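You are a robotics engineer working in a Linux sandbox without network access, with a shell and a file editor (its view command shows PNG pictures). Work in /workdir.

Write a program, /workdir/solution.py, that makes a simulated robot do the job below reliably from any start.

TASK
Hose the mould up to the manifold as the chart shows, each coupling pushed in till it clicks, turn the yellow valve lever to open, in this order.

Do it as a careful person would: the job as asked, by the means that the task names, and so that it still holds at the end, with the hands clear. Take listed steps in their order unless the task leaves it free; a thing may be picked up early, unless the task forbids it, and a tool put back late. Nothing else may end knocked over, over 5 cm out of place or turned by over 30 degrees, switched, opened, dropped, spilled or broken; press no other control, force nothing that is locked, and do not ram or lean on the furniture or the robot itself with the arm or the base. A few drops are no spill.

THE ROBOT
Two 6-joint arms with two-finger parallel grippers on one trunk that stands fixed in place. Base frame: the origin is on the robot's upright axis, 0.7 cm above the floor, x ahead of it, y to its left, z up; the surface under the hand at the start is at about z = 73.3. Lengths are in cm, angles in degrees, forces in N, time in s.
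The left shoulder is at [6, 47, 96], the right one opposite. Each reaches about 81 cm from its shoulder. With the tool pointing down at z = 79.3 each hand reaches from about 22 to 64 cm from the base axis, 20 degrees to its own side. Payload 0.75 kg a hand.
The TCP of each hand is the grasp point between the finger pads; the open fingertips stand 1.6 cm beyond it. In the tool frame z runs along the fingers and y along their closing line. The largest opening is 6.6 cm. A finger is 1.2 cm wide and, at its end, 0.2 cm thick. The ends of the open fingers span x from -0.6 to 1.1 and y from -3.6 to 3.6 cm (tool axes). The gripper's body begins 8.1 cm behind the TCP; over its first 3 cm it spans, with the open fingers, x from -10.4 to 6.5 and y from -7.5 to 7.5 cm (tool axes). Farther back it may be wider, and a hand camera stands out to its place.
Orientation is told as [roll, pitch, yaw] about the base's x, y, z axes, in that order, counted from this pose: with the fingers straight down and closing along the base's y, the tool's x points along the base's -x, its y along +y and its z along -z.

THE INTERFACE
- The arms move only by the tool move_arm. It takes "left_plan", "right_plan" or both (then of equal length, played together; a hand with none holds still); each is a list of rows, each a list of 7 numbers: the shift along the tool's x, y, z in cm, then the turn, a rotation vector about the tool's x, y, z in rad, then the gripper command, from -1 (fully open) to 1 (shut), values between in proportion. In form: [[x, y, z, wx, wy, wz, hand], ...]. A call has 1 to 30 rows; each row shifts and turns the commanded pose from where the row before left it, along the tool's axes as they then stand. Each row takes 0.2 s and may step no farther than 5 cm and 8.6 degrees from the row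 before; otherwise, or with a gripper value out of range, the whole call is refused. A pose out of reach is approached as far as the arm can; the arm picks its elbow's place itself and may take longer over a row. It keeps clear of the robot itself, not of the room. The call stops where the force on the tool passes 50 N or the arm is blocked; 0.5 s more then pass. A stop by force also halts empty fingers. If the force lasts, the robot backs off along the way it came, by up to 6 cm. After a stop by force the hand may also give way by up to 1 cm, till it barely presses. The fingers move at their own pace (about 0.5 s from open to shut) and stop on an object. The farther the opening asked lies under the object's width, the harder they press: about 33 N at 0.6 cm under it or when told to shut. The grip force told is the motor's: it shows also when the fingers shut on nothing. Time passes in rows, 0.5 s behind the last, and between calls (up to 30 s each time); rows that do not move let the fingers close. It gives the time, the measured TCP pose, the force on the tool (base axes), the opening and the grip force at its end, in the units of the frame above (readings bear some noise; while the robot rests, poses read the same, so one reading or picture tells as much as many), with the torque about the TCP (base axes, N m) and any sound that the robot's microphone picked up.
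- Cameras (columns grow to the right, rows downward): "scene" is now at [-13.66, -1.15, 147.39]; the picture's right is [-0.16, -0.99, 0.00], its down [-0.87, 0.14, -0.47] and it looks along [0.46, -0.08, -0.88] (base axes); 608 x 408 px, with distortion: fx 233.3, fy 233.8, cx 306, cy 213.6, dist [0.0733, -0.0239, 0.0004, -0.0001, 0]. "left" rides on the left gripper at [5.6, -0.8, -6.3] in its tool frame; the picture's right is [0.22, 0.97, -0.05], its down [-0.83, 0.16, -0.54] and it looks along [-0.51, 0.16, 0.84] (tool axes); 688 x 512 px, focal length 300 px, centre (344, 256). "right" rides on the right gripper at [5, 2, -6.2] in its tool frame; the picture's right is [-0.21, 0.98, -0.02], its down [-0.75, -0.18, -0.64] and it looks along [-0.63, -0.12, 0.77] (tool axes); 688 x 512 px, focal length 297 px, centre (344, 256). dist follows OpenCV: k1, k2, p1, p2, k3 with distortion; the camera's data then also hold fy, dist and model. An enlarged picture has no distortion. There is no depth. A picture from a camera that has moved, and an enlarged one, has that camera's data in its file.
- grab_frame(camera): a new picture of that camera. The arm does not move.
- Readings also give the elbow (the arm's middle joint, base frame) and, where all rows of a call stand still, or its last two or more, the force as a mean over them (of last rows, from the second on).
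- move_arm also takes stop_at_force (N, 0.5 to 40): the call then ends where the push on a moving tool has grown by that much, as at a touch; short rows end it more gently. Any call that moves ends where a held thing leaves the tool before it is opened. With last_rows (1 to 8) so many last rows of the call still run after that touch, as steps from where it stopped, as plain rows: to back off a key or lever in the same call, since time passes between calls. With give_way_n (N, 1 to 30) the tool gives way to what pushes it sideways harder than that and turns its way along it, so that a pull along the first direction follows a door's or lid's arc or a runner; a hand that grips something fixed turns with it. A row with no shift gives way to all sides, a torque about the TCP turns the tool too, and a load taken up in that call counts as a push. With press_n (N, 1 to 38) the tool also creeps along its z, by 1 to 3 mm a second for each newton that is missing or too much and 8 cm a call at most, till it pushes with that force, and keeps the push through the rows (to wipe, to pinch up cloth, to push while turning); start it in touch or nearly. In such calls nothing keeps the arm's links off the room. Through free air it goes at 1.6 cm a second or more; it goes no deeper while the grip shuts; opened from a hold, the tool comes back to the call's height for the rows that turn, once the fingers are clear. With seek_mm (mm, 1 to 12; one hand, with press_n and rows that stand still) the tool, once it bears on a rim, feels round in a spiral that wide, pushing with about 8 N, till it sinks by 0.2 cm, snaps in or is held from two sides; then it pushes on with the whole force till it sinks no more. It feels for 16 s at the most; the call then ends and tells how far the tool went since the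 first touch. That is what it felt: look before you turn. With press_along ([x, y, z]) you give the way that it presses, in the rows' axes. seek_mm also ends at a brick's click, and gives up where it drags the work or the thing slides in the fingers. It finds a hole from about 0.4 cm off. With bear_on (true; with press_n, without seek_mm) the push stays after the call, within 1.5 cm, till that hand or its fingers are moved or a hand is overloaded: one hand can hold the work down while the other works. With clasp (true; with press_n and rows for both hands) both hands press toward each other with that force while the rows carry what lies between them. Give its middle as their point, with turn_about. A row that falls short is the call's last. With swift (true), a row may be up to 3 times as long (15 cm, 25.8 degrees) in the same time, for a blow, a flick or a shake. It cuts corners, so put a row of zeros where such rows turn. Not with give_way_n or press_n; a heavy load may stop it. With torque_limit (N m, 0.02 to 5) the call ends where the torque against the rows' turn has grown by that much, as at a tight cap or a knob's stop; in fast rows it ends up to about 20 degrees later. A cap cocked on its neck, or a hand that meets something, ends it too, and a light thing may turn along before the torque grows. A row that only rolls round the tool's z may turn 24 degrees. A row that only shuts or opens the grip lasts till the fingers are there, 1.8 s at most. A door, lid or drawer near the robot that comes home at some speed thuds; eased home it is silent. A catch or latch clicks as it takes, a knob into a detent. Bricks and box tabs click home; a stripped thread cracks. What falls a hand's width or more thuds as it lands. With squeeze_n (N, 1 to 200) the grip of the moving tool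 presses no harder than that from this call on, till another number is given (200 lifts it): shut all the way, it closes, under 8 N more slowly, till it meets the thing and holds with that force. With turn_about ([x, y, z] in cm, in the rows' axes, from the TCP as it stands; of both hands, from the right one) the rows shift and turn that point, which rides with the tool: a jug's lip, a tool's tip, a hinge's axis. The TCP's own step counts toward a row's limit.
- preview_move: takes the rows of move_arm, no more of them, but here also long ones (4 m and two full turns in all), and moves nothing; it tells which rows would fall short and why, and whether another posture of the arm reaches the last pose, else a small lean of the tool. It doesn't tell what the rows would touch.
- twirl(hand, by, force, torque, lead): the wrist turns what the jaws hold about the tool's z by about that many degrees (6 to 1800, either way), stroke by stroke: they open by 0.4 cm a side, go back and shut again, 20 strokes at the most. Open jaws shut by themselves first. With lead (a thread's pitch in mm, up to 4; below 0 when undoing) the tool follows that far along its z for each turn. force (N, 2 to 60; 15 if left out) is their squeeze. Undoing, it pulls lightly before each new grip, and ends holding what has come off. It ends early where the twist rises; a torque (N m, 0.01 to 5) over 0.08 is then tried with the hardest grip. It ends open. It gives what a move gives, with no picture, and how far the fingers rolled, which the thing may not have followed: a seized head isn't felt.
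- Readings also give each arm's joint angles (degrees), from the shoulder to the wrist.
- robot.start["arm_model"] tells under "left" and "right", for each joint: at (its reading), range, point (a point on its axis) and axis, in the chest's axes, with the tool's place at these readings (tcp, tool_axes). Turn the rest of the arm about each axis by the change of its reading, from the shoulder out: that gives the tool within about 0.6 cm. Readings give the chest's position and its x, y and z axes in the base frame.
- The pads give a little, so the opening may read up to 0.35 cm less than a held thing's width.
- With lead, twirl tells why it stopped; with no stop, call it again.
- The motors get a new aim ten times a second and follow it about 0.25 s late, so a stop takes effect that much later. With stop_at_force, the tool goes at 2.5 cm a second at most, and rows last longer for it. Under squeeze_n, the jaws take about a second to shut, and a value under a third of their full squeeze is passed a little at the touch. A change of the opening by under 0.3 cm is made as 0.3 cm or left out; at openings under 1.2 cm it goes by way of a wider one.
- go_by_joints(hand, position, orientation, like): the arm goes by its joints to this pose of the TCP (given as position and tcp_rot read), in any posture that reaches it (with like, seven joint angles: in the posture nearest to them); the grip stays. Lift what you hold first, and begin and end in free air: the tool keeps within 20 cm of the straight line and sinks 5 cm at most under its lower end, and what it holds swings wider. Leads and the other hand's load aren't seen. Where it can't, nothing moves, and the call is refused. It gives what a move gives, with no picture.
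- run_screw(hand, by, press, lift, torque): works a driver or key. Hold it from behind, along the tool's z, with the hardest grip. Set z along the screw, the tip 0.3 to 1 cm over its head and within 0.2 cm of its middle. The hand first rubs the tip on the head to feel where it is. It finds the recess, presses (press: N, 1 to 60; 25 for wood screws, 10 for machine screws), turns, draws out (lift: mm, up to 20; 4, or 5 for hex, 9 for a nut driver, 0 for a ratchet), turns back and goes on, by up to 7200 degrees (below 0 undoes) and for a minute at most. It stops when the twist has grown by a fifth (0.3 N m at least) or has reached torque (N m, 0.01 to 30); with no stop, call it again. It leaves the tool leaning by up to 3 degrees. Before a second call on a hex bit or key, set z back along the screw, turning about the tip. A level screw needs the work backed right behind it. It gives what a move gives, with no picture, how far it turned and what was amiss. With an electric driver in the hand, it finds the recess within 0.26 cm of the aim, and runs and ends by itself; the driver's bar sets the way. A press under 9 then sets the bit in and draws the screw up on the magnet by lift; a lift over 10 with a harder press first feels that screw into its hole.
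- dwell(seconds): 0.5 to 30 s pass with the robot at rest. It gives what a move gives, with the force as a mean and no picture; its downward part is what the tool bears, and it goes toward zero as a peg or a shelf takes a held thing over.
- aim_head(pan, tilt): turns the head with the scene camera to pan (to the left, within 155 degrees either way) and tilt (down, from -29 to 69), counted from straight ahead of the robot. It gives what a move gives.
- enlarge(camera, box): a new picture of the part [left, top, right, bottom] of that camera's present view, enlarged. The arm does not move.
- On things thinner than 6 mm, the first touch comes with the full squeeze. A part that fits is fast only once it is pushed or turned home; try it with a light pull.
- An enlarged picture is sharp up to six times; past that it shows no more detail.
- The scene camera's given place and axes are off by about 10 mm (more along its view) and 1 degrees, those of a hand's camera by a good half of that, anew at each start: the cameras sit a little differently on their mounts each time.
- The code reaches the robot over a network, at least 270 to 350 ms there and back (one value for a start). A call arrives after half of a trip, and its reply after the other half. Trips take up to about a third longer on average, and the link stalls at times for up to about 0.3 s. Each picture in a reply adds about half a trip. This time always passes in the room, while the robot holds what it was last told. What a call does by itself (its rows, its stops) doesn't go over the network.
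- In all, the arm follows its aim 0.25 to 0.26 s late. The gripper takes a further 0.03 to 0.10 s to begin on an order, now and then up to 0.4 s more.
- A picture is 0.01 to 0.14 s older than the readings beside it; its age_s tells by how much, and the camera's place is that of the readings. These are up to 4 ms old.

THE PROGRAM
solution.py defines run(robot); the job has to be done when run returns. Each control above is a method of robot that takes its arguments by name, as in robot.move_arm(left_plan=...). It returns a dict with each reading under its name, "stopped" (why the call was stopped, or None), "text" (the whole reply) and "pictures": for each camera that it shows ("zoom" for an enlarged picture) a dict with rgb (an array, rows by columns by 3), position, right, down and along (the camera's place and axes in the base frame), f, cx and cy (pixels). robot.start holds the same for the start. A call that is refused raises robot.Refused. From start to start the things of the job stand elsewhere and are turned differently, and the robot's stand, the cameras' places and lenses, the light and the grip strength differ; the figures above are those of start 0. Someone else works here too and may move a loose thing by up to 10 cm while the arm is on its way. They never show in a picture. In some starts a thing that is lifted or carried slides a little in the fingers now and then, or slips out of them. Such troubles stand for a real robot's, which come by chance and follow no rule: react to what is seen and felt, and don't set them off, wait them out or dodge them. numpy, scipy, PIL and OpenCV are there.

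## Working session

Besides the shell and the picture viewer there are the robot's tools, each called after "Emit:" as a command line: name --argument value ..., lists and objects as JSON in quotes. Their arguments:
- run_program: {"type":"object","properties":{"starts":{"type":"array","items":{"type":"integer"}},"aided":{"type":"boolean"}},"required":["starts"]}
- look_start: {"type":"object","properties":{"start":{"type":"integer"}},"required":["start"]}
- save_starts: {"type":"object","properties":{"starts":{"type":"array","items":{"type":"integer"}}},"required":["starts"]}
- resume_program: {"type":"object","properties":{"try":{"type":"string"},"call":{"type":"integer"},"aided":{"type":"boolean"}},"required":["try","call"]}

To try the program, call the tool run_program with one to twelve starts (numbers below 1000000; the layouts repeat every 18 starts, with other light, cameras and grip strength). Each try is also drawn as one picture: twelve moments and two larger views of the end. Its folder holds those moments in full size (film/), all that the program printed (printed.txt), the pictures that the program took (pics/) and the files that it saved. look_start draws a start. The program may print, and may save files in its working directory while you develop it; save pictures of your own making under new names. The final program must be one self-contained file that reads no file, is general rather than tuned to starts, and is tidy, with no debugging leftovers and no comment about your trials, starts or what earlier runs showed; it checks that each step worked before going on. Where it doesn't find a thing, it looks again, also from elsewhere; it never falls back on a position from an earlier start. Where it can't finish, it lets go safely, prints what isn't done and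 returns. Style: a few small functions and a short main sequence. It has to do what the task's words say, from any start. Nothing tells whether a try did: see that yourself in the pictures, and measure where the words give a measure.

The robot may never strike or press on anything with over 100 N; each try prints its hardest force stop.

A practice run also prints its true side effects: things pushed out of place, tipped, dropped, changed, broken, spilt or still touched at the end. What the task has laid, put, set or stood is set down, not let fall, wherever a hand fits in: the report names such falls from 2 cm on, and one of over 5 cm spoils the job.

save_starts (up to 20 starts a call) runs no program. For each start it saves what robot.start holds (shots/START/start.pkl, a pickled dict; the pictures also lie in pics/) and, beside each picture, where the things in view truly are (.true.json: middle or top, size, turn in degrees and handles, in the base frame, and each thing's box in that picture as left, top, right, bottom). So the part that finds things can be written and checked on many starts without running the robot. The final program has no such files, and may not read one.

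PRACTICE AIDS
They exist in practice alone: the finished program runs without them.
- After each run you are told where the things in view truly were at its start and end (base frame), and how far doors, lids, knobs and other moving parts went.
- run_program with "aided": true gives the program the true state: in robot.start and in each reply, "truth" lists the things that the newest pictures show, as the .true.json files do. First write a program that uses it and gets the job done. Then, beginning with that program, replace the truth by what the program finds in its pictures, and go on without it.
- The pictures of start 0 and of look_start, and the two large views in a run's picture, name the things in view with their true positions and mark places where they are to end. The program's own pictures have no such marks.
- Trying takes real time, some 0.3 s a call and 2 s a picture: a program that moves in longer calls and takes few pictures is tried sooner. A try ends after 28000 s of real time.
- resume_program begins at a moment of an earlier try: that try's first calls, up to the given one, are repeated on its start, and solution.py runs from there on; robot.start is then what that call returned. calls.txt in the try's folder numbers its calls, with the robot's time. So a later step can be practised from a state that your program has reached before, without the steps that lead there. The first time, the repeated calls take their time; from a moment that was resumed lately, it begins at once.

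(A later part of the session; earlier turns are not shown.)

```bash
cd /workdir && cat src/d_find.py
```

```text
# ---------------------------------------------------------------- finding things

BENCH_MIDDLE = np.array([52.0, 0, 79])


def blur(image, sigma):
    return cv2.GaussianBlur(image.astype(np.float32), (0, 0), sigma)


def look_map(view, look, sigma):
    """How much each part of the picture has that look, up to 1."""
    brightness = view.rgb.max(-1)
    if look == "light":
        level = np.log(view.rgb.min(-1) + 40)
        return np.clip((blur(level, sigma) - blur(level, 4 * sigma)) * 4, -0.3, 1)
    if look == "ring":
        return np.interp(look_map(view, "brass", sigma), [0, 0.15, 0.45, 0.7], [0, 1, 1, 0])
    if look == "dark":
        return blur(brightness < 0.62 * np.percentile(brightness, 75), sigma)
    match = has_colour(blur(view.rgb, 0.7), look)
    if look == "black":
        brightness = blur(brightness, sigma) + 5
        around = ndimage.grey_closing(brightness, int(25 * sigma) + 1)
        match = match * np.interp(brightness / around, [0.4, 0.85], [1, 0])
    return blur(match, sigma)


def grid(*spans):
    """All combinations of steps; a span is (half width, step)."""
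    ticks = [np.arange(-round(half / step), round(half / step) + 1) * step for half, step in spans]
    return np.stack(np.meshgrid(*ticks, indexing="ij"), -1).reshape(-1, len(spans))


def search(view, spots, maps, places, yaws):
    """The level pose, out of these places and yaws, where the spots look most as they should."""
    best = -np.inf, None
    for yaw in yaws:
        score = np.zeros(len(places))
        turn = frame(yaw=yaw)
        for point, look, weight in spots:
            pixels = np.rint(view.project(places + place(turn, point))).astype(int)
            shown = view.shows(pixels, 0)
            score[shown] += weight * maps[look][pixels[shown, 1], pixels[shown, 0]]
        if score.max() > best[0]:
            best = score.max(), frame(places[score.argmax()], yaw=yaw)
    return best


def coarse_pose(view, shape, places, yaws, grain=0.5):
    sigma = grain * view.scale(places.mean(0))
    maps = {look: look_map(view, look, sigma) for look in {spot[1] for spot in shape.spots}}
    return search(view, shape.spots, maps, places, yaws)[1]


def find_block(view, name, guess, span, tilt):
    """The pose of the mould or manifold near `guess`, or None."""
    shape = SHAPES[name]
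    places = guess[:3, 3] + grid((span, 0.4), (span, 0.4), (span, 1)) @ view.pose[:3, :3].T
    pose = coarse_pose(view, shape, places, heading(guess) + np.arange(-9, 10, 3))
    outline = shape.outline
    if unit(place(inv(pose), view.pose[:3, 3]))[0] > -0.25:
        outline = Outline(*(field[outline.points[:, 0] > 0.1] for field in outline))
    pose, hits = fit(view, pose, outline, 0.6, (3, 3, 3, tilt, tilt, 6))
    return pose if hits.mean() > 0.42 else None


def find_block_anywhere(view, name):
    places = BENCH_MIDDLE + grid((28, 0.7), (45, 0.7), (0, 1))
    for _ in range(3):
        guess = coarse_pose(view, SHAPES[name], places, range(-115, 116, 5), grain=0.6)
        pose = find_block(view, name, guess, 1, 1)
        if pose is not None:
            return pose
        places = places[norm(places - guess[:3, 3], axis=1) > 4]
    return None


def find_camera_mount(view):
    """The true pose of a hand's camera, given a view of its open fingers in the hand's frame."""
    shape = SHAPES["fingers"]
    places = grid((1.4, 0.1), (1.4, 0.1), (2.6, 0.2)) @ view.pose[:3, :3].T
    pose = coarse_pose(view, shape, places, [0], grain=0.08)
    pose, hits = fit(view, pose, shape.outline, 0.25, (2, 2, 2, 0.4, 0.4, 0.4))
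    return inv(pose) @ view.pose if hits.mean() > 0.8 else None


def read_chart(view):
    """The ports of each hose, from the colour of the line under each of the chart's dots."""
    brass = has_colour(blur(view.rgb, 0.7), "brass")
    _, _, stats, dots = cv2.connectedComponentsWithStats(brass.astype(np.uint8))
    width, height, area = stats[:, 2:].T
    dots = dots[(area > 12) & (area > 0.6 * width * height) & (width < 2 * height) & (width < 40)]
    dots = dots[np.argsort(dots[:, 0])]
    for first, last in combinations(dots, 2):
        along = last - first
        down = along[::-1] * [-1, 1]
        u, v = np.array([along, down]) @ (dots - first).T / (along @ along)
        row = dots[(abs(v) < 0.012) & (abs(u - 0.5) < 0.51)]
        if len(row) != len(PORTS):
            continue
        chart = {"blue": [], "black": [], "red": []}
        for port, dot in zip(PORTS, row):
            rgb = view.sample(dot + 0.06 * down + np.linspace(-0.04, 0.04, 41)[:, None] * along)
            ink = rgb[rgb.min(1).argmin()]
            chart[next((c for c in ("red", "blue") if has_colour(ink, c)), "black")].append(port)
        if all(len(ports) == 2 for ports in chart.values()):
            return chart
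    return None


def blobs(mask, least):
    _, _, stats, middles = cv2.connectedComponentsWithStats(mask.astype(np.uint8))
    return middles[1:][stats[1:, 4] >= least]


def fit_coupling(view, colour, guesses, reach, slack):
    """The best fit from these guesses: the share of its outline that shows, and its pose."""
    best = -1, None
    for guess in guesses:
        if best[0] < 0.75:
            pose, hits = fit(view, guess, partial(coupling_outline, colour), reach, slack)
            coloured = has_colour(view.sample(view.project(place(pose, SLEEVE))), colour)
            score = hits.sum() / max(len(hits), 55) * (coloured.mean() > 0.3)
            if score > best[0] + 0.08:
                best = score, pose
    return best


def find_couplings(view, colour, height, leeway):
    """The couplings of that colour that lie about level near that height, the clearest first."""
    spots = [(point, colour, 1 / 9) for point in SLEEVE]
    spots += [((0, y, 0), colour, -0.15) for y in (-1.5, 1.5)]
    spots += [((x, 0, z), "brass", 0.35) for x, z in ((1.55, 0.75), (2.2, 0.3), (2.7, 0.1))]
    spots += [((-1.9, 0, 0.55), colour, -0.2), ((-3, 0, 0), colour, 0.2), ((0, 0, 0), "brass", -1)]
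    eye = view.pose[:3, 3]
    scale = view.f / (1.25 * (eye[2] - height))
    maps = {look: look_map(view, look, 0.12 * scale) for look in (colour, "brass")}
    tips = view.on_level(blobs(maps["brass"] > 0.4, 0.1 * scale ** 2), height)
    found = []
    for tip in tips[norm(tips - eye, axis=1) < 2.4 * (eye[2] - height)]:
        places = tip + grid((3, 0.25), (3, 0.25), (0, 1))
        score, pose = search(view, spots, maps, places, range(0, 360, 12))
        if score > 1:
            guesses = [pose @ frame((0, -yaw / 25, 0), yaw=yaw) for yaw in (0, -12, 12, -24, 24)]
            score, pose = fit_coupling(view, colour, guesses, 0.4, (5, 5, leeway, 0.1, 15, 20))
            filled = view.sample(view.project(place(pose, SLEEVE)), maps[colour]).mean()
            if score > 0.6 and filled > 0.4:
                found.append((score, pose))
    found = [pose for _, pose in sorted(found, key=itemgetter(0), reverse=True)]
    return [pose for i, pose in enumerate(found)
            if all(norm(pose[:3, 3] - other[:3, 3]) > 1.5 for other in found[:i])]
```

```bash
cd /workdir && cat src/e_arm.py src/f_bench.py
```

```text
# ---------------------------------------------------------------- the arms

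OPEN = 6.6
BODY = 18.5  # the robot's own front
# Corners of the hand's rail, bracket and camera.
PALM = [*product((-2.8, 2.8), (-7.5, -5, -2, 2, 5, 7.5), [8.1]),
        *product([10.4], (-2.2, 2.2), [9.6]), *product([-6.5], (-2.5, 2.5), [6.3])]
JOINT_RANGES = np.array([[-120, -40, 18, -85, 10, -168], [120, 78.5, 152, 85, 120, 168]])
STIFFNESS = np.array([7000, 30000, 30000, 7500, 15000, 1000])  # of the joints, N cm a radian


def about_y(angle):
    c, s = np.cos(angle), np.sin(angle)
    return np.array([[c, 0, s], [0, 1, 0], [-s, 0, c]])


def about_z(angle):
    c, s = np.cos(angle), np.sin(angle)
    return np.array([[c, -s, 0], [s, c, 0], [0, 0, 1]])


class Arm:
    """One arm. Its hand's frame lies at the TCP: x away from the camera, z up the fingers."""

    def __init__(self, robot, side):
        self.robot, self.side, self.reply = robot, side, robot.start
        model = robot.start["arm_model"][side]
        points = np.array(model["point"])
        self.shoulder = points[1] + robot.start["chest position"]
        self.links = norm(np.diff([points[1], points[3], points[5], model["tcp"]], axis=0), axis=1)
        self.home = frame((27, np.sign(self.shoulder[1]) * 52, 108))
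        self.offsets = np.zeros(6)  # true joint angles less the motors' angles
        self.aim, self.jaws = self.pose(), OPEN
        self.given_mount = inv(self.aim) @ View(robot.start["pictures"][side]).pose
        self.mount = self.given_mount
        self.lead = np.zeros(6)  # how far the command has to run ahead of the hand
        self.sounds = []

    def __getitem__(self, reading):
        return self.reply[f"{self.side}_{reading}"]

    def angles(self):
        return self.joints(frame(self["position"], *self["tcp_rot"])) + self.offsets

    def pose(self):
        return self.pose_at(self.angles())

    def joints(self, pose):
        """The joint angles for that pose, or for the nearest one that the arm stretches to."""
        upper, fore, hand = self.links
        wrist = pose[:3, 3] + hand * pose[:3, 2] - self.shoulder
        bend = (wrist @ wrist - upper ** 2 - fore ** 2) / (2 * upper * fore)
        elbow = np.arccos(np.clip(bend, -1, np.cos(np.radians(JOINT_RANGES[0, 2] - 1))))
        shoulder = np.arccos(unit(wrist)[2]) - np.angle(upper + fore * np.exp(1j * elbow))
        waist = np.arctan2(wrist[1], wrist[0])
        rest = (about_z(waist) @ about_y(shoulder + elbow)).T @ pose[:3, :3] * [-1, 1, -1]
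        return np.array([waist, shoulder, elbow, np.arctan2(rest[1, 2], rest[0, 2]),
                         np.arccos(rest[2, 2]), np.arctan2(rest[2, 1], -rest[2, 0])])

    def pose_at(self, joints):
        upper = about_z(joints[0]) @ about_y(joints[1])
        fore = upper @ about_y(joints[2])
        hand = fore @ about_z(joints[3]) @ about_y(joints[4]) @ about_z(joints[5])
        pose = np.eye(4)
        pose[:3, :3] = hand * [-1, 1, -1]
        pose[:3, 3] = self.shoulder + self.links @ [upper[:, 2], fore[:, 2], hand[:, 2]]
        return pose

    def spare(self, pose):
        """Degrees left before a joint leaves its useful range; below 0 out of reach."""
        return np.min((np.degrees(self.joints(pose)) - JOINT_RANGES) * [[1], [-1]])

    def within_reach(self, pose):
        ahead = max(0, BODY - place(pose, PALM)[:, 0].min())
        return self.pose_at(self.joints(frame((ahead, 0, 0)) @ pose))

    def path(self, start, goal, count):
        """Poses along the straight line, turned as the joints would turn them."""
        poses = [self.pose_at(joints)
                 for joints in np.linspace(self.joints(start), self.joints(goal), count + 1)]
        for pose, position in zip(poses, np.linspace(start[:3, 3], goal[:3, 3], count + 1)):
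            pose[:3, 3] = position
        return [start, *map(self.within_reach, poses[1:])]

    def move(self, *poses, step=3.0, rest=1):
        """Lead the commanded pose through these poses, by so many cm a row."""
        rows = []
        for pose in poses:
            pose = self.pose_at(self.joints(pose) - self.offsets)
            sizes = norm(steps(self.path(self.aim, pose, 8)).reshape(-1, 2, 3), axis=2) * [8, 190]
            path = self.path(self.aim, pose, int(sizes.max() / step) + 1)
            rows += list(steps(path))
            self.aim = path[-1]
        rows = [[*map(float, row * np.tile([-1, 1, -1], 2)), float(1 - 2 * self.jaws / OPEN)]
                for row in rows + [np.zeros(6)] * rest]
        for i in range(0, len(rows), 30):
            self.reply = self.robot.move_arm(**{f"{self.side}_plan": rows[i:i + 30]})
            if self.reply.get("heard"):
                self.sounds.append(self.reply["heard"])
                note('heard', self.reply["heard"])  #DEV
            if self.reply["stopped"] or "out of reach" in self.reply["text"]:
                note('STOP', [v for k, v in self.reply.items() if k == 'stopped' or 'reach' in k])  #DEV
                self.aim = frame(self["position"], *self["tcp_rot"])
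                raise Stopped(f"the {self.side} arm was stopped")

    def go_home(self):
        """Leave the head camera's view. This also sets the commanded pose anew."""
        self.reply = self.robot.go_by_joints(
            hand=self.side, position=self.home[:3, 3].tolist(), orientation=[0, 0, 0],
            like=[-15, -25, 0, 115, 0, 90, -15])
        self.aim = self.home
        note('home', self.side, frame(self["position"], *self["tcp_rot"]), self.reply['stopped'])  #DEV

    def ease(self, pose, learn=0.0):
        """Glide to a near pose, and learn that share of the miss. Gives the miss.

        The joints stick and jump in small moves, but trail an even move always alike.
        """
        self.move(pose @ twist(self.lead), step=0.6)
        miss = untwist(inv(pose) @ self.pose())
        self.lead = self.lead - learn * miss
        return miss

    def press(self, pose, point, force):
        """Command the joints so far past `pose` that the hand exerts that force at `point`."""
        joints = self.joints(pose @ twist(self.lead))
        local = place(inv(self.pose_at(joints)), point)
        levers = [(place(self.pose_at(joints + d), local) - point) * 1e4 for d in 1e-4 * np.eye(6)]
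        self.move(self.pose_at(joints + levers @ force / STIFFNESS), step=0.6)

    def grip(self, width):
        self.jaws = width
        self.move()

    def look(self, point=None, width=None):
        """The camera's view, or its enlarged view of so many cm around a point."""
        camera = self.pose() @ self.mount
        view = take_view(self.robot, self.side, camera, point, width)
        view.pose = camera
        for side in (-1, 1):
            if self.jaws or side * self.mount[1, 3] > self["opening"] / 2:
                view.hide(place(self.pose(), finger(self["opening"], side, (0, 5))))
        return view


def take_view(robot, name, camera, point, width):
    if point is None:
        return View(robot.grab_frame(camera=name)["pictures"][name])
    lens = View(robot.start["pictures"][name])
    lens.pose = camera
    half = lens.size / 2 * np.clip(width * lens.scale(point) / lens.size[0], 1 / 6, 0.95)
    middle = np.clip(lens.project(point), half, lens.size - half)
    box = [int(edge) for edge in np.r_[middle - half, middle + half]]
    return View(robot.enlarge(camera=name, box=box)["pictures"]["zoom"])


# ---------------------------------------------------------------- the bench

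class Bench:
    """What is known of the work, in one frame that both arms and the head camera share."""

    def __init__(self, robot):
        self.robot = robot
        self.arms = [Arm(robot, "left"), Arm(robot, "right")]
        self.blocks, self.chart, self.plugged = {}, None, set()
        self.head, self.head_fix = None, np.eye(4)

    def aim_head(self, pan, tilt):
        self.robot.aim_head(pan=pan, tilt=tilt)
        self.head = take_view(self.robot, "scene", None, None, None).pose

    def look(self, point, width):
        camera = self.head @ self.head_fix
        view = take_view(self.robot, "scene", camera, np.asarray(point, float), width)
        view.pose = camera
        return view

    def port(self, name):
        block, y = PORTS[name]
        return self.blocks[block] @ frame((0, y, 0))

    def colour(self, name):
        return next(colour for colour, names in self.chart.items() if name in names)

    def top(self):
        return self.blocks["manifold"][2, 3] - PORT_HEIGHT


def first_found(what, attempts):
    for found in attempts:
        if found is not None:
            return found
    raise Failed(f"{what} was not found")


def overviews(bench):
    for pan, tilt, y, width in ((-4, 52, 5, 125), (15, 45, 25, 90), (-10, 48, -10, 90), (0, 50, 0, 150)):
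        bench.aim_head(pan, tilt)
        yield bench.look(BENCH_MIDDLE + (3, y, 0), width)


def finger_views(arm):
    for yaw in (0, 25, -25, 50, -50):
        arm.move(frame((32, arm.home[1, 3] * 0.55, 100), yaw=yaw), rest=2)
        view = arm.look()
        view.pose = arm.given_mount
        yield view


def viewpoints(arm, block, count):
    """Widely different poses, well above the work, from which the hand sees a block's ports."""
    poses = []
    for yaw, tilt, roll, far in product((0, -20, 20, -40, 40), (32, 22, 0), (0, -20, 20), (27, 34)):
        down = np.radians(tilt + 42 if tilt else 40)
        sight = arm.mount[:3, 3] * (1, -2 if tilt == 0 else 0, 1) + far * np.array([np.cos(down), 0, -np.sin(down)])
        pose = frame(block[:3, 3], roll, -tilt, heading(block) + yaw) @ frame(-sight)
        if arm.spare(pose) > 5 and pose[2, 3] > block[2, 3] + 10 and 28 < pose[0, 3] < 56:
            poses.append(pose)
    chosen = poses[:1]
    while 0 < len(chosen) < min(count, len(poses)):
        chosen.append(max(poses, key=lambda p: min(norm(p[:3, :3] - q[:3, :3]) for q in chosen)))
    return sorted(chosen, key=heading)


def solve_offsets(bench, sightings):
    """Fit the arms' joint offsets and the blocks' level poses to what the hands have seen."""
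    seen = dict(bench.blocks)

    def misfit(x):
        for arm, offsets in zip(bench.arms, x[:12].reshape(2, 6)):
            arm.offsets = np.radians(offsets)
        for (name, pose), step in zip(seen.items(), x[12:].reshape(2, 4)):
            bench.blocks[name] = frame(pose[:3, 3] + step[:3], yaw=heading(pose) + step[3])
        errors = [untwist(inv(bench.blocks[name]) @ arm.pose_at(angles + arm.offsets) @ relative)
                  for arm, angles, name, relative in sightings]
        misfit.e = np.array(errors)  #DEV
        return np.r_[np.ravel(errors / np.repeat([0.12, 0.01], 3)),
                     x / np.r_[[0.7, 0.7, 0.7, 3, 3, 3] * 2, [5] * 8]]

    misfit(least_squares(misfit, np.zeros(20), loss="soft_l1", f_scale=2).x)
    note('calib', len(sightings), np.sqrt((misfit.e**2).mean(0))*[1,1,1,57,57,57], *[np.degrees(a.offsets) for a in bench.arms], *bench.blocks.values())  #DEV
    return seen


def align_head(bench, view, seen):
    """Correct the head camera's pose so that it sees the blocks where the hands do."""
    def pixels(blocks):
        return np.ravel(np.concatenate([view.project(place(blocks[name], SHAPES[name].outline.points[::9]))
                                        for name in seen]))

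    def misfit(step):
        view.pose = bench.head @ twist(step)
        return np.r_[(pixels(bench.blocks) - wanted) / 0.5, step / np.repeat([1.5, 0.015], 3)]

    view.pose = bench.head
    wanted = pixels(seen)
    bench.head_fix = twist(least_squares(misfit, np.zeros(6)).x)
    note('head', bench.head_fix)  #DEV


def survey(bench):
    """Read the chart, find the blocks, and calibrate cameras and arms on them."""
    for arm in bench.arms:
        arm.mount = first_found("a finger", map(find_camera_mount, finger_views(arm)))
        arm.go_home()
    bench.chart = first_found("the chart", map(read_chart, overviews(bench)))
    for view in overviews(bench):
        bench.blocks = {name: find_block_anywhere(view, name) for name in ("manifold", "mould")}
        if all(pose is not None for pose in bench.blocks.values()):
            break
    else:
        raise Failed("the mould or the manifold was not found")
    sightings = []
    for arm in bench.arms:
        for name, block in bench.blocks.items():
            for pose in viewpoints(arm, block, 4):
                arm.move(pose, rest=3)
                found = find_block(arm.look(block[:3, 3], 36), name, block, 5, 8)
                note('sight', arm.side, name, arm.pose(), found)  #DEV
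                if found is not None:
                    sightings.append((arm, arm.angles(), name, inv(arm.pose()) @ found))
        arm.move(raised(arm.pose(), 8), rest=0)
        arm.go_home()
        if sum(sighting[0] is arm for sighting in sightings) < 2:
            raise Failed(f"the {arm.side} hand does not see the ports")
    align_head(bench, view, solve_offsets(bench, sightings))
```

```bash
cd /workdir && cat src/g_plan.py
```

```text
# ---------------------------------------------------------------- room and reach

# Poses of a coupling in the hand, by how far the hand leans back over the hose.
GRIPS = {tilt: frame((-0.4, 0, -0.85), pitch=tilt) for tilt in range(-2, 29, 6)}
STRADDLE = 3.3  # the opening that passes over a sleeve
SLIDES = (0, -3.5, 3)
RUN_UP = 3.0
LANE = 3.5  # how far from a hose another coupling has to lie
# Each block as boxes between two corners: body and top plate; body and valve.
SOLIDS = {"mould": [((0, -11.5, -6), (14, 11.5, 2.1)), ((2.8, -13, -6), (15, 13, 4.7))],
          "manifold": [((0, -6.3, -6), (5.6, 6.3, 2.4)), ((1.6, -4.5, 0), (3.8, 4.5, 5.2))]}

Way = namedtuple("Way", "comfort arm grip")


def hand_points(width):
    return finger(width, 1, range(8)) + finger(width, -1, range(8)) + PALM


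def clearance(bench, points):
    """The least distance of these points from the blocks and the plugged couplings."""
    solids = [(bench.blocks[name], *box, 0) for name in SOLIDS for box in SOLIDS[name]]
    solids += [(bench.port(name), (-6, 0, 0), (0, 0, 0), SLEEVE_RADIUS) for name in bench.plugged]
    least = np.inf
    for pose, low, high, rounding in solids:
        local = place(inv(pose), points)
        least = min(least, norm(local - np.clip(local, low, high), axis=-1).min() - rounding)
    return least


def comfort(bench, arm, pose):
    """Up to 1 where the hand has room and reach to spare, below 0 where it can't go."""
    points = place(pose, hand_points(STRADDLE))
    room = min(clearance(bench, points), points[:, 0].min() - BODY)
    return min(arm.spare(pose) / 25, 2.5 * (room - 0.2), 1)


def best_roll(bench, arm, grip, name):
    """The comfort of plugging with this grip, and the sideways lean that gives it."""
    def worst(roll):
        return min(comfort(bench, arm, bench.port(name) @ frame((-back, 0, 0), roll) @ inv(grip))
                   for back in (COLLAR, TIP + RUN_UP)) * (1 - abs(roll) / 100)

    return max((worst(roll), roll) for roll in range(-36, 37, 6))


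def plugging_ways(bench, name):
    """The comfort, arm and grip of the better ways to reach that port."""
    ways = [Way(best_roll(bench, arm, grip, name)[0] * (1 - abs(tilt - 16) / 40), arm, grip)
            for arm, (tilt, grip) in product(bench.arms, GRIPS.items())]
    least = max(0, 0.35 * max(way.comfort for way in ways))
    return [way for way in ways if way.comfort > least]


def carrying_ways(bench):
    return [Way(1 - abs(tilt - 22) / 40, arm, grip)
            for arm, (tilt, grip) in product(bench.arms, GRIPS.items())]


def best_way(bench, ways, *ends):
    """The best of these ways for a hand that also has to reach a coupling at these poses."""
    def rated(way):
        rest = min(comfort(bench, way.arm, end @ inv(way.grip)) for end in ends)
        return way._replace(comfort=min(way.comfort, 2 * rest))

    return max(map(rated, ways), key=itemgetter(0), default=Way(-1, None, None))


def lane(bench, names):
    """Points on the bench in front of these ports, where their hoses will hang."""
    lines = [place(bench.port(name), [(-x, 0, -4.6) for x in range(16)]) for name in names]
    return np.linspace(lines, lines[1:] + lines[-1:], 10).reshape(-1, 3)


def clutter(bench, colour):
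    """Points on the bench where other hoses than this one lie, or may hang over it."""
    view = bench.look((38, -5, bench.top()), 95)
    points = []
    for other, names in bench.chart.items():
        if other != colour:
            pixels = np.argwhere(look_map(view, other, 0.8) > 0.6)[::3, ::-1]
            for height in (1, 4) if bench.plugged & set(names) else (1,):
                points.append(view.on_level(pixels, bench.top() + height) - (0, 0, height - 1))
    return np.concatenate(points)


def within_length(bench, name, places):
    """Whether the hose for that port surely stretches to these places."""
    exits = {port: place(bench.port(port), (-6, 0, 0)) for port in bench.chart[bench.colour(name)]}
    for port in bench.plugged & set(exits):
        return norm(places - exits[port], axis=1) < max(norm(exits[name] - exits[port]), 24)
    return np.ones(len(places), bool)


def free_spot(bench, end, name):
    """A free spot for that end, out of other hoses' way, from where a hand gets on to its port.

    Gives the way to carry it there, and the spot.
    """
    earlier = list(PORTS)[:list(PORTS).index(name)]
    hoses, lanes = KDTree(clutter(bench, bench.colour(name))), KDTree(lane(bench, earlier))
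    margin = -2 if bench.plugged >= set(earlier) else 1

    def merit(spot):
        body = place(spot, [(x, 0, 0) for x in (-3, 0, 2)])
        room = min(hoses.query(body)[0].min(), lanes.query(body[1])[0] - margin,
                   clearance(bench, body) - 2, 4)
        return (6 * room - norm(spot[:3, 3] - place(bench.port(name), (-16, 0, 0)))
                - 0.7 * norm(spot[:3, 3] - end[:3, 3]))

    places = (45, 0, bench.top() + SLEEVE_RADIUS) + grid((18, 1.5), (45, 1.5), (0, 1))
    spots = [frame(point, yaw=np.clip(heading(pointing(point, point - end[:3, 3])), -most, most))
             for point in places[within_length(bench, name, places)] for most in (20, 50)]
    by_then = copy(bench)
    by_then.plugged = bench.plugged | set(earlier)
    onward = plugging_ways(by_then, name)
    for least, spot in product((0.3, 0.05), sorted(spots, key=merit, reverse=True)[:700]):
        if best_way(by_then, onward, spot).comfort > least * max(way.comfort for way in onward):
            way = best_way(bench, carrying_ways(bench), end, spot)
            if way.comfort > 0.05:
                return way, spot
    raise Failed("no hand can bring the coupling to a free spot")


def route(bench, arm, start, goal):
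    """Poses that lead a held coupling low over the bench and round the blocks."""
    def room(poses):
        if min(arm.spare(pose) for pose in poses) < -4:
            return -1
        return clearance(bench, np.concatenate([place(pose, points) for pose in poses]))

    points = np.r_[hand_points(2)[::3], [(2.6, 0, -2), (-3, 0, -1), (0, 0, -1.8)]]
    for height in (3.8, 6, 9):
        ends = [frame((0, 0, bench.top() + PORT_HEIGHT + height - pose[2, 3])) @ pose
                for pose in (start, goal)]
        for aside in sorted(grid((16, 4), (16, 4), (0, 1)), key=norm):
            via = frame(aside) @ arm.path(*ends, 2)[1]
            if room(arm.path(ends[0], via, 8) + arm.path(via, ends[1], 8)) > np.clip(0.8 * room(ends), 0.8, 2.5):
                return ends[0], via, ends[1]
    raise Failed("there is no way round the blocks")
```

```bash
cd /workdir && cat src/h_work.py
```

```text
# ---------------------------------------------------------------- finding the couplings

def head_views(bench):
    middle = np.mean([place(bench.port(name), (-10, 0, -PORT_HEIGHT)) for name in PORTS], axis=0)
    for point, width in (middle, 66), ((45, -32, middle[2]), 62), ((45, 28, middle[2]), 62), (middle, 40):
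        yield bench.look(point, width)


def hand_views(bench):
    for x, y in product((32, 44), (-10, 10, -30, 30)):
        arm = bench.arms[y < 0]
        arm.jaws = OPEN
        with suppress(Stopped):
            arm.move(frame((x, y, bench.top() + 22), pitch=20), rest=2)
        view = arm.look()
        arm.go_home()
        yield view


def loose_ends(bench, colour, views):
    """The couplings of that hose that are not plugged in."""
    ports = [name for name in bench.chart[colour] if name in bench.plugged]
    known = [place(bench.port(name), (-COLLAR, 0, 0)) for name in ports]
    ends = []
    for view in views:
        for end in find_couplings(view, colour, bench.top() + SLEEVE_RADIUS, 1):
            ray = unit(end[:3, 3] - view.pose[:3, 3])
            if all(norm(np.cross(ray, point - end[:3, 3])) > 1.7 for point in known):
                known.append(end[:3, 3])
                ends.append(end)
        if len(known) >= 2:
            break
    note('ends', colour, *ends, *truths(colour))  #DEV
    return ends[:2 - len(ports)]


def inspect(bench):
    """See where the blocks stand and what is in their ports. Gives the unlatched couplings."""
    unlatched = {}
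    for block, pose in bench.blocks.items():
        view = bench.look(place(pose, (-1, 0, 0)), 30)
        seen, hits = fit(view, pose, SHAPES[block].outline, 0.6, (0.5, 0.5, 0.2, 0.1, 0.1, 1))
        note('block', block, inv(pose) @ seen, hits.mean())  #DEV
        if hits.mean() < 0.17:
            moved = find_block_anywhere(bench.look(pose[:3, 3], 70), block)
            bench.blocks[block] = pose if moved is None else raised(moved, (pose - moved)[2, 3])
            continue
        for name in (name for name in PORTS if PORTS[name][0] == block):
            port = seen @ inv(pose) @ bench.port(name)
            view.hide(place(port, (0.5, 0, 0) + grid((0.8, 0.8), (0.7, 0.7), (0.6, 0.6))))
            guesses = [port @ frame((-COLLAR - out, 0, 0)) for out in (0, 0.6)]
            score, end = fit_coupling(view, bench.colour(name), guesses, 0.3,
                                      (1, 0.2, 0.03, 0.1, 1, 3))
            note('in', name, score, inv(port) @ end @ frame((TIP, 0, 0)))  #DEV
            if score < 0.45 or (inv(port) @ end)[0, 3] < -COLLAR - 0.3:
                if name in bench.plugged: note('LOST', name)  #DEV
                bench.plugged.discard(name)
            if score >= 0.45 and name not in bench.plugged:
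                unlatched[name] = bench.port(name) @ inv(port) @ end
    return unlatched


def find_end_below(arm, colour, end):
    view = arm.look()
    found = (pose for lift in (0, 1.8, 3.6)
             for pose in find_couplings(view, colour, end[2, 3] + lift, 4)
             if norm(pose[:3, 3] - end[:3, 3]) < 5 and pose[:3, 0] @ end[:3, 0] > 0.7)
    around = (end @ frame(shift) for shift in sorted(grid((0.7, 0.7), (0.6, 0.6), (0, 1)), key=norm))
    return refit(view, colour, chain(around, found), 0.5)


def refit(view, colour, guesses, reach, slack=(1.5, 1.5, 1.5, 0.1, 10, 10)):
    score, pose = fit_coupling(view, colour, guesses, reach, slack)
    note('refit', score)  #DEV
    if score < 0.3:
        raise Failed(f"the {colour} coupling is not where it was seen")
    return pose


# ---------------------------------------------------------------- picking up and laying down

def withdraw(bench, arm):
    """Let go, draw the fingers off and take the hand away."""
    with suppress(Stopped):
        if arm.jaws < STRADDLE:
            arm.grip(STRADDLE)
    for _ in range(3):
        with suppress(Stopped):
            clear = arm.pose() @ frame((0, 0, 4))
            arm.move(clear, raised(clear, max(0, bench.top() + 22 - clear[2, 3])), step=1.5, rest=0)
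            break
    arm.go_home()


def pick(bench, arm, colour, end, grip, slide):
    """Take a coupling by its sleeve, looking again at each stage of the way down.

    The fingers come down `slide` cm along it, to push off a hose that hangs over it.
    """
    def above(height, along=slide):
        lift = max(0, bench.top() + SLEEVE_RADIUS - 0.2 - end[2, 3])
        level = raised(pointing(end[:3, 3], end[:3, 0]), lift)
        return level @ frame((along, 0, 0)) @ inv(grip) @ frame((0, 0, height))

    arm.jaws, arm.lead = 5, np.zeros(6)
    hover = above(9, -1.5)
    arm.move(raised(hover, max(0, bench.top() + 20 - hover[2, 3])), hover, rest=2)
    end = find_end_below(arm, colour, end)
    for height in (5.5, 2.8):
        note('pick', end)  #DEV
        arm.ease(above(height), learn=1)
        end = refit(arm.look(), colour, [end], 0.7)
    arm.grip(STRADDLE)
    if slide:
        arm.ease(above(0.3))
    for _ in range(3):
        miss = arm.ease(above(0, 0), learn=0.5)
        note('down', end, miss, arm['wrist_force'])  #DEV
        if np.all(abs(miss[:3]) < (0.4, 0.5, 0.4)):
            arm.grip(0)
            break
        arm.ease(above(1.5, 0))
    note('opening', arm['opening'])  #DEV
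    if not 1.4 < arm["opening"] < 1.9:
        raise Failed(f"the {colour} coupling was not gripped")


def carry(bench, arm, goal):
    arm.move(*route(bench, arm, arm.pose(), goal), goal, step=2, rest=2)
    if arm["opening"] < 1.4:
        raise Failed("the coupling slipped out of the fingers")


def lay_down(bench, arm, spot, grip):
    goal = raised(spot, max(0, bench.top() + SLEEVE_RADIUS - spot[2, 3])) @ inv(grip)
    carry(bench, arm, raised(goal, 4))
    arm.lead = np.zeros(6)
    arm.ease(raised(goal, 2), learn=1)
    miss = arm.ease(raised(goal, 0.7))  #DEV
    note('laid', miss, arm['wrist_force'])  #DEV


# ---------------------------------------------------------------- plugging in

def sight(bench, arm, name, grip, reach):
    """Measure the held coupling and its port in one picture. Gives the grip."""
    block = PORTS[name][0]
    held = arm.pose() @ frame(grip[:3, 3] * (1, 0, 1), pitch=np.degrees(-np.arcsin(grip[2, 0])))
    view = arm.look(place(held, (1.5, 0, 0)), 12)
    guesses = (held @ frame((x, 0, z), pitch=pitch)
               for pitch, z, x in product((0, -12, 12), (0, -0.4, 0.4), (0, -0.6, 0.6)))
    held = refit(view, bench.colour(name), guesses, reach, (1.5, 0.1, 1.5, 0.1, 10, 1))
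    pose, hits = fit(view, bench.blocks[block], SHAPES[block].outline, reach,
                     (reach, reach, reach, 0.3, 0.3, 0.3))
    note('sight', inv(arm.pose()) @ held, pose, hits.sum())  #DEV
    if hits.sum() < 20:
        raise Failed(f"port {name} is not where it was seen")
    bench.blocks[block] = pose
    return inv(arm.pose()) @ held


def tip_in(bench, arm, name, grip):
    """The place of the held coupling's tip in its port's frame."""
    return place(inv(bench.port(name)) @ arm.pose() @ grip, (TIP, 0, 0))


def at_port(bench, name, roll, grip, depth, aside=0):
    return bench.port(name) @ frame((depth - TIP, 0, 0), roll) @ frame((0, aside, 0)) @ inv(grip)


def enter(bench, arm, name, grip):
    """Rehearse the run-up till it is true, then run the tip into the bore. Gives the grip."""
    def run_up(depth, learn=0.0):
        arm.move(at_port(bench, name, roll, grip, -RUN_UP) @ twist(arm.lead), step=1.2, rest=0)
        arm.ease(at_port(bench, name, roll, grip, depth), learn)
        note('run', depth, inv(bench.port(name)) @ arm.pose() @ grip @ frame((TIP, 0, 0)), arm['wrist_force'])  #DEV

    roll = best_roll(bench, arm, grip, name)[1]
    carry(bench, arm, at_port(bench, name, roll, grip, -RUN_UP, 0.5 * arm.mount[1, 3]))
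    grip = sight(bench, arm, name, grip, 0.6)
    arm.lead = np.zeros(6)
    for attempt in range(12):
        run_up(-0.6 if attempt else -1, learn=0.55 if attempt else 1)
        grip = sight(bench, arm, name, grip, 0.25)
        if attempt and norm(tip_in(bench, arm, name, grip)[1:]) < 0.2:
            run_up(0.9)
            depth, *aside = tip_in(bench, arm, name, grip)
            if depth > 0.28 + 0.4 * norm(aside):
                return grip
    raise Failed(f"the coupling does not go into port {name}")


def push_home(bench, arm, name, grip):
    """Push along the bore, ever harder, till the coupling clicks; then ease off."""
    port = bench.port(name)
    start, entered = arm.pose(), tip_in(bench, arm, name, grip)[0]
    arm.sounds.clear()
    for force in range(8, 50, 4):
        advance = (tip_in(bench, arm, name, grip)[0] - entered) * port[:3, 0]
        with suppress(Stopped):
            arm.press(frame(advance) @ start, port[:3, 3], force * port[:3, 0])
        note('push', force, inv(port) @ arm.pose() @ grip @ frame((TIP, 0, 0)), arm['wrist_force'])  #DEV
        if "snap" in arm.sounds or norm(tip_in(bench, arm, name, grip) - (1.1, 0, 0)) > 1:
            break
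    with suppress(Stopped):
        arm.move(arm.pose(), step=1)
    if "snap" not in arm.sounds:
        raise Failed(f"the coupling did not click in port {name}")
    bench.plugged.add(name)


def plug(bench, name, end, way, slide):
    """Bring a loose end to its port; lay it back where that fails."""
    _, arm, grip = way
    try:
        pick(bench, arm, bench.colour(name), end, grip, slide)
        try:
            grip = enter(bench, arm, name, grip)
            push_home(bench, arm, name, grip)
        except Failed:
            arm.move(arm.pose() @ grip @ frame((-2.5, 0, 0)) @ inv(grip), step=0.6)
            if arm["opening"] > 0.5 and tip_in(bench, arm, name, grip)[0] < 0:
                lay_down(bench, arm, end, grip)
            raise
    finally:
        withdraw(bench, arm)


def push_again(bench, name, end):
    """Take a new grip on a coupling that sticks in its port unlatched."""
    _, arm, grip = best_way(bench, carrying_ways(bench), end)
    try:
        pick(bench, arm, bench.colour(name), end, grip, 0)
        push_home(bench, arm, name, grip)
    finally:
        withdraw(bench, arm)


def shift(bench, name, end, slide):
    """Move the end that is meant for that port to a better spot on the bench."""
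    (_, arm, grip), spot = free_spot(bench, end, name)
    note('SHIFT', bench.colour(name), name, arm.side, grip, end, spot)  #DEV
    try:
        pick(bench, arm, bench.colour(name), end, grip, slide)
        lay_down(bench, arm, spot, grip)
    finally:
        withdraw(bench, arm)


def clear_lane(bench, name, slide):
    """Move another hose's end from where this port's hose will hang. Tells if there was one."""
    order, ports = list(PORTS), bench.chart[bench.colour(name)]
    near = [port for port in ports if abs(order.index(port) - order.index(name)) <= 1]
    lanes, view = KDTree(lane(bench, near)), next(head_views(bench))
    for colour, names in bench.chart.items():
        later = [port for port in names if port not in bench.plugged | set(ports)]
        for end in loose_ends(bench, colour, [view]) if later else []:
            if lanes.query(end[:3, 3])[0] < LANE:
                shift(bench, later[0], end, slide)
                return True
    return False


def work_toward(bench, name, failures):
    """Plug an end into that port, or bring it nearer where no hand reaches both."""
    ends = loose_ends(bench, bench.colour(name), chain(head_views(bench), hand_views(bench)))
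    if not ends:
        raise Failed(f"the {bench.colour(name)} coupling was not found")
    ways, front = plugging_ways(bench, name), place(bench.port(name), (-12, 0, 0))
    ends.sort(key=lambda end: (best_way(bench, ways, end).comfort < 0.05,
                               best_way(bench, carrying_ways(bench), end).comfort < 0.05,
                               norm(end[:3, 3] - front)))
    end, slide = ends[failures // 2 % len(ends)], SLIDES[failures % 3]
    way = best_way(bench, ways, end)
    note('PLAN', bench.colour(name), name, way.arm and way.arm.side, way.comfort, way.grip)  #DEV
    if way.comfort < 0.05:
        shift(bench, name, end, slide)
    else:
        plug(bench, name, end, way, slide)


def hose_up(bench):
    """Plug the ports from left to right, so that the long outer hose is closed last."""
    failures, clearings = Counter(), Counter()
    for _ in range(LIMIT):
        snapshot(bench)  #DEV
        unlatched = inspect(bench)
        waiting = [name for name in PORTS if name not in bench.plugged and failures[name] < TRIES]
        if not waiting:
            break
        name = waiting[0]
        try:
            clearings[name] += 1
            if name in unlatched:
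                push_again(bench, name, unlatched[name])
            elif clearings[name] > 2 or not clear_lane(bench, name, SLIDES[failures[name] % 3]):
                work_toward(bench, name, failures[name])
        except Failed as why:
            failures[name] += 1
            print(f"Port {name}: {why}.")
            note('FAILED', str(why)[:60])  #DEV


# ---------------------------------------------------------------- the valve

PIVOT = frame((2.7, -3.2, 4.7))  # of the lever, on the manifold; open, the lever points along x


def lever_angle(bench):
    """How far the lever is from open."""
    pivot = bench.blocks["manifold"] @ PIVOT
    view = bench.look(pivot[:3, 3], 30)
    spots = [(point, "brass", 1 / 9) for point in (5, 0, 0) + grid((1.5, 1.5), (0.5, 0.5), (0, 1))]
    maps = {"brass": look_map(view, "brass", 0.3 * view.scale(pivot[:3, 3]))}
    score, lever = search(view, spots, maps, pivot[None, :3, 3], heading(pivot) + np.arange(-9, 99))
    note('lever', score, heading(inv(pivot) @ lever))  #DEV
    if score < 0.6:
        raise Failed("the lever was not found")
    return heading(inv(pivot) @ lever)


def push_lever(bench, arm, angle):
    """Lead the shut fingers round behind the lever, pushing the harder the more they lag."""
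    def behind(angle):
        point = place(pivot @ frame(yaw=angle), (5.3, 1.6, 0))
        return frame(point, 0, -45, heading(pointing(point, point - arm.shoulder)))

    pivot = bench.blocks["manifold"] @ PIVOT
    arm.jaws, arm.lead, force = 0, np.zeros(6), 0
    arm.move(raised(behind(angle + 20), 10), raised(behind(angle + 20), 4), rest=0)
    arm.ease(raised(behind(angle + 20), 1.5), learn=1)
    arm.ease(behind(angle + 15))
    for _ in range(40):
        goal, onward = behind(angle), -(pivot @ frame(yaw=angle))[:3, 1]
        arm.press(goal, goal[:3, 3], force * onward)
        lag = (goal - arm.pose())[:3, 3] @ onward
        note('turn', angle, force, lag, inv(pivot @ frame(yaw=angle)) @ arm.pose(), arm['wrist_force'])  #DEV
        if angle < 0:
            break
        force = np.clip(force + 3 * (lag - 0.4), 0, 40)
        if lag < 1.2:
            angle = max(angle - 8, -4)
    arm.ease(behind(angle + 20))


def open_valve(bench):
    arm = bench.arms[0]
    for _ in range(4):
        angle = lever_angle(bench)
        if angle < 4:
            return
        with suppress(Stopped):
            push_lever(bench, arm, angle)
        with suppress(Stopped):
            arm.move(arm.pose() @ frame((0, 0, 4)), step=1)
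        withdraw(bench, arm)
    raise Failed("the lever does not turn")
```

```bash
cd /workdir && cat su.py ns.py st.py pv.py sv.py sub.py t2.py dev.py; ls runs | tail -12
```

```text
# su.py run... : one line for each plugging attempt
from dev import *
for k in sys.argv[1:]:
  for run in sorted(glob.glob(f'/workdir/runs/{int(k.split(".")[0]):03d}_'+('start'+k.split('.')[1] if '.' in k else '*'))):
    N=pickle.load(open(run+'/notes.pkl','rb')); S=[i for i,n in enumerate(N) if n[1]=='SNAP']; print(run[14:])
    for a,b in zip(S,S[1:]):
        G={}
        for n in N[a:b]: G.setdefault(n[1],[]).append(n[2:])
        if 'SHIFT' in G: s='shift {} {} {}'.format(*G['SHIFT'][0][:3]); g=G['SHIFT'][0][3]
        elif 'PLAN' in G: s='{1} {2} {3:.2f}'.format(*G['PLAN'][0][:4]); g=G['PLAN'][0][4]
        elif 'FAILED' in G or 'push' in G: s='?'; g=np.eye(4)
        else: continue
        s=f' {N[a][0]} {s} t{six(g)[4]:.0f}'
        if 'down' in G: s+=f" dn{len(G['down'])} {G['down'][-1][1][:3]}"
        if 'opening' in G and not 1.6<G['opening'][0][0]<1.72: s+=f" op{G['opening'][0][0]}"
        if 'sight' in G: s+=f" g{six(G['sight'][-1][0])[[0,2,4]]} h{min(x[2] for x in G['sight'])}"
        if 'run' in G: R=[x for x in G['run'] if x[0]>0]; s+=f" runs{len(G['run'])}/{len(R)} "+''.join(str(x[1][:3,3]) for x in R[-2:])
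        if 'push' in G: s+=f" F{G['push'][-1][0]}{G['push'][-1][1][:3,3]}"
        if 'STOP' in G: s+=' STOP'
        if 'FAILED' in G: s+=' FAIL '+G['FAILED'][0][0][-30:]
        print(' '.join(s.split()))
# nt.py run [from to] : notes
from dev import *
run=runpath(sys.argv[1])
a,b=(int(sys.argv[2]),int(sys.argv[3])) if len(sys.argv)>3 else (0,1e9)
keys=sys.argv[4].split(',') if len(sys.argv)>4 else None
for n in pickle.load(open(run+'/notes.pkl','rb')):
    if a<=n[0]<=b and (keys is None or n[1] in keys): print(' '.join(' '.join(str(six(x) if getattr(x,'shape',0)==(4,4) else round(x,2) if isinstance(x,float) else x).split()) for x in n)[:220])
# st.py run cols scale : the head's view before each step
from dev import *
from plot import sheet
run=runpath(sys.argv[1]); V=views(run); s=float(sys.argv[3]); ims=[]
N=pickle.load(open(run+'/notes.pkl','rb'))
S=[n[0] for n in N if n[1]=='SNAP']
for a,b in zip(S,S[1:]+[1e9]):
    n=min(k for k in V if k>a); im=cv2.imread(V[n][1])
    im=cv2.resize((255*(im/255)**.85).astype(np.uint8),(int(608*s),int(408*s)),interpolation=cv2.INTER_AREA)
    t=' '.join(f'{x[1][0]}:{x[2][:3]}>{x[3][:3]},{str(x[4])[0]}' if x[1]!='FAILED' else 'FAIL' for x in N if a<x[0]<=b and x[1] in('PLAN','SHIFT','FAILED'))
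    cv2.putText(im,f'{n} {t}',(3,im.shape[0]-5),0,.45,(0,255,255),1); ims.append(im)
sheet('tmp/m.png',ims[:-1],int(sys.argv[2]))
# pv.py run cols scale n n n ... : pictures by call number (hand views turned upright)
from dev import *
from plot import sheet
run=runpath(sys.argv[1]); V=views(run); s=float(sys.argv[3]); ims=[]
for n in map(int,sys.argv[4:]):
    n=max(k for k in V if k<=n); im=cv2.imread(V[n][1])
    if V[n][0]!='scene': im=im[::-1,::-1]
    im=cv2.resize((255*(im/255)**.8).astype(np.uint8),(int(688*s),int(688*s*im.shape[0]/im.shape[1])),interpolation=cv2.INTER_AREA if s<1 else cv2.INTER_CUBIC)
    cv2.putText(im,f'{n} {V[n][0]}',(3,14),0,.5,(0,255,255),1); ims.append(im)
h=max(i.shape[0] for i in ims); sheet('tmp/m.png',[np.pad(i,((0,h-i.shape[0]),(0,0),(0,0))) for i in ims],int(sys.argv[2]))
# sv.py cols scale run:n ... : in-hand pictures with the noted fits
from dev import *
from plot import sheet
ims=[]; s=float(sys.argv[2])
for a in sys.argv[3:]:
    k,n=a.split(':'); n=int(n); run=runpath(k); v,b,arm,r=view_at(run,n); N=pickle.load(open(run+'/notes.pkl','rb'))
    plan=[x for x in N if x[0]<n and x[1] in('PLAN','SHIFT')][-1]; col,name=plan[2:4]; items=[]
    for x in N:
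        if x[0]==n and x[1]=='sight': items=[(arm.pose()@x[2],partial(coupling_outline,col)),(x[3],SHAPES[PORTS[name][0]].outline)]
        if (x[0]==n and x[1]=='pick') or (x[0]==n+2 and x[1]=='down' and not items): items=[(x[2],partial(coupling_outline,col))]
    out=[]
    for T,o in items:
        if callable(o): o=o(place(inv(T),v.pose[:3,3]))
        rows,nn,px=find_edges(v,T,o,2); h=np.zeros(len(o.points),bool); h[rows]=abs(np.sum((v.project(place(T,o.points[rows]))-px)*nn,1))<1.2; out.append((T,o,h))
    v.rgb=255*(v.rgb.clip(0)/255)**.7
    im=draw(v,out)[::-1,::-1]; im=cv2.resize(im,(int(688*s),int(512*s)),interpolation=cv2.INTER_AREA); cv2.putText(im,a+''.join(f' {h.mean():.2f}' for _,_,h in out),(3,14),0,.5,(0,255,255),1); ims.append(im)
sheet('tmp/m.png',ims,int(sys.argv[1]))
def sub(f,a,b):
    f='/workdir/src/'+[x for x in __import__('os').listdir('/workdir/src') if x.startswith(f+'_')][0]
    s=open(f).read(); assert s.count(a)==1,(f,a,s.count(a)); open(f,'w').write(s.replace(a,b))
def subdef(f,name,new):
    """replace a top-level function"""
    import re
    f='/workdir/src/'+[x for x in __import__('os').listdir('/workdir/src') if x.startswith(f+'_')][0]
    s=open(f).read(); m=re.search(r'^def '+name+r'\(.*?(?=\n\n\n|\n*\Z)',s,re.S|re.M); assert m,name
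    open(f,'w').write(s[:m.start()]+new.strip('\n')+s[m.end():] if new else s[:m.start()]+s[m.end()+3:])
from dev import *
import time
def truth(s):
    d=[]
    for f in glob.glob(f'shots/{s}/pics/*.true.json'):
        t=json.load(open(f)); d+=t if isinstance(t,list) else t.get('things',t)
    u={}
    for x in d: u[(x['name'],tuple(x['centre']))]=x
    return list(u.values())
MOULD={1:(52,-15,0),4:(49,-26,8),6:(57,-18,72),7:(62,-24,39)}
def mk(s):
    class R: start=pickle.load(open(f'shots/{s}/start.pkl','rb'))
    b=Bench(R); T=truth(s); lv=[t for t in T if 'lever' in t['name']][0]; d=np.subtract(lv['handles'][0],lv['pivot'])
    b.blocks['manifold']=frame(lv['pivot'],yaw=np.degrees(np.arctan2(d[1],d[0]))-90)@frame((-2.7,3.2,-3.8)); z=b.blocks['manifold'][2,3]
    m=[t for t in T if 'mould' in t['name']]
    b.blocks['mould']=frame((*m[0]['centre'][:2],z),yaw=m[0]['yaw']+90)@frame((-7.5,0,0)) if m else frame((*MOULD[s][:2],z),yaw=MOULD[s][2])
    ends={c:[frame(t['centre'],yaw=t['yaw']+90)@frame((-.4,0,0)) for t in T if t['name']==c+' coupling'] for c in('red','blue','black')}
    return b,ends
if __name__=='__main__':
  for s in range(18):
    b,E=mk(s); out=[]
    for n in PORTS:
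        b.plugged=set(PORTS)-{n}
        o=[max((*best_roll(b,a,frame(GRIP,pitch=t),n),t) for t in(10,16,22,28)) for a in b.arms]
        out.append(n[0]+':'+'/'.join(f'{e:.1f},{r},{t}' if e>0 else '-' for e,r,t in o))
    b.plugged=set()
    print(s,round(heading(b.blocks['mould'])),*out,'|',*[c[:3]+':'+','.join(''.join(a.side[0] for a in b.arms if max(comfort(b,a,e@inv(frame(GRIP,pitch=t))) for t in(10,16,22,28))>0) or '-' for e in E[c]) for c in E])
import glob,json,pickle,sys,os
for f in sorted(glob.glob('/workdir/src/[a-y]_*.py')): exec(compile(open(f).read(),f,'exec'))
from mont import mont
np.set_printoptions(precision=2,suppress=True,linewidth=200)
def loadpic(f):
    d=json.load(open(f[:-4]+'.json')); d['rgb']=cv2.imread(f)[...,::-1]; return d
def load(f): return View(loadpic(f))
def six(T): return np.r_[T[:3,3],Rotation.from_matrix(T[:3,:3]).as_euler('xyz',degrees=True)]
def draw(v,items,s=1,crop=None):
    im=np.clip(v.rgb[...,::-1],0,255).astype(np.uint8); im=cv2.resize(im,None,fx=s,fy=s,interpolation=cv2.INTER_CUBIC); allp=[]
    for T,o,h in items:
        if callable(o): o=o(place(inv(T),v.pose[:3,3]))
        P=(v.project(place(T,o.points))+.5)*s-.5; allp.append(P)
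        if h is None or len(h)!=len(P): h=np.ones(len(P),bool)
        for p,k in zip(P,h):
            if abs(p).max()<1e4: cv2.circle(im,tuple(int(x) for x in np.round(p*8)),8,(0,255,0) if k else (255,0,255),-1,cv2.LINE_AA,3)
    if crop:
        c=np.concatenate(allp).mean(0); im=cv2.getRectSubPix(im,crop,tuple(float(x) for x in np.clip(c.round(),0,np.array(im.shape[1::-1])-1)))
    return im
def logpics(run):
    L=[l for l in pickle.load(open(run+'/log.pkl','rb')) if l[1]=='pic']
    F=[f for f in sorted(glob.glob(run+'/pics/*.png')) if '/000_' not in f]
    assert len(L)==len(F)
    return [(f,l[0],l[3]) for f,l in zip(F,L)]
def read(l,h): return frame(l[h+'_position'],*l[h+'_tcp_rot'])
def note(*a):
    if VERB: print(*[six(x) if getattr(x,'shape',0)==(4,4) else x for x in a])
VERB=False
def truths(c): return []
def runpath(n): return glob.glob(f'/workdir/runs/{int(str(n).split(".")[0]):03d}_'+('start'+str(n).split('.')[1] if '.' in str(n) else '*'))[0]
def bench_of(run,n=0):
    fs=sorted(glob.glob(run+'/state*.pkl'),key=lambda f:int(f.split('state')[-1][:-4])); f=([x for x in fs if int(x.split('state')[-1][:-4])<=n] or fs[:1])[-1]
    B,A,P,_=pickle.load(open(f,'rb'))
    class R: start=pickle.load(open('/workdir/shots/0/start.pkl','rb'))
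    b=Bench(R); vars(b).update(B)
    for a,d in zip(b.arms,A): vars(a).update(d)
    return b
def views(run):
    """{call number: (camera, file, log entry)}"""
    L=[l for l in pickle.load(open(run+'/log.pkl','rb')) if l[1]=='pic']
    F=sorted((f for f in glob.glob(run+'/pics/*.png')),key=lambda f:int(os.path.basename(f).split('_')[0]))[-len(L):]
    return {l[3]['n']:(l[0],f,l[3]) for f,l in zip(F,L)}
def view_at(run,n,V=None):
    cam,f,r=(V or views(run))[n]; b=bench_of(run,n); v=load(f); a=None
    if cam=='scene': v.pose=b.head@b.head_fix
    else: a=b.arms[cam=='right']; a.reply=r; v.pose=a.pose()@a.mount; [v.hide(place(a.pose(),finger(a['opening'],s,(0,5)))) for s in(-1,1) if a['opening']>2 or s*a.mount[1,3]>a['opening']/2]
    return v,b,a,r
013_start3
014_start3
015_start0
015_start13
015_start2
015_start3
016_start0
016_start11
016_start13
016_start2
016_start4
016_start6
```

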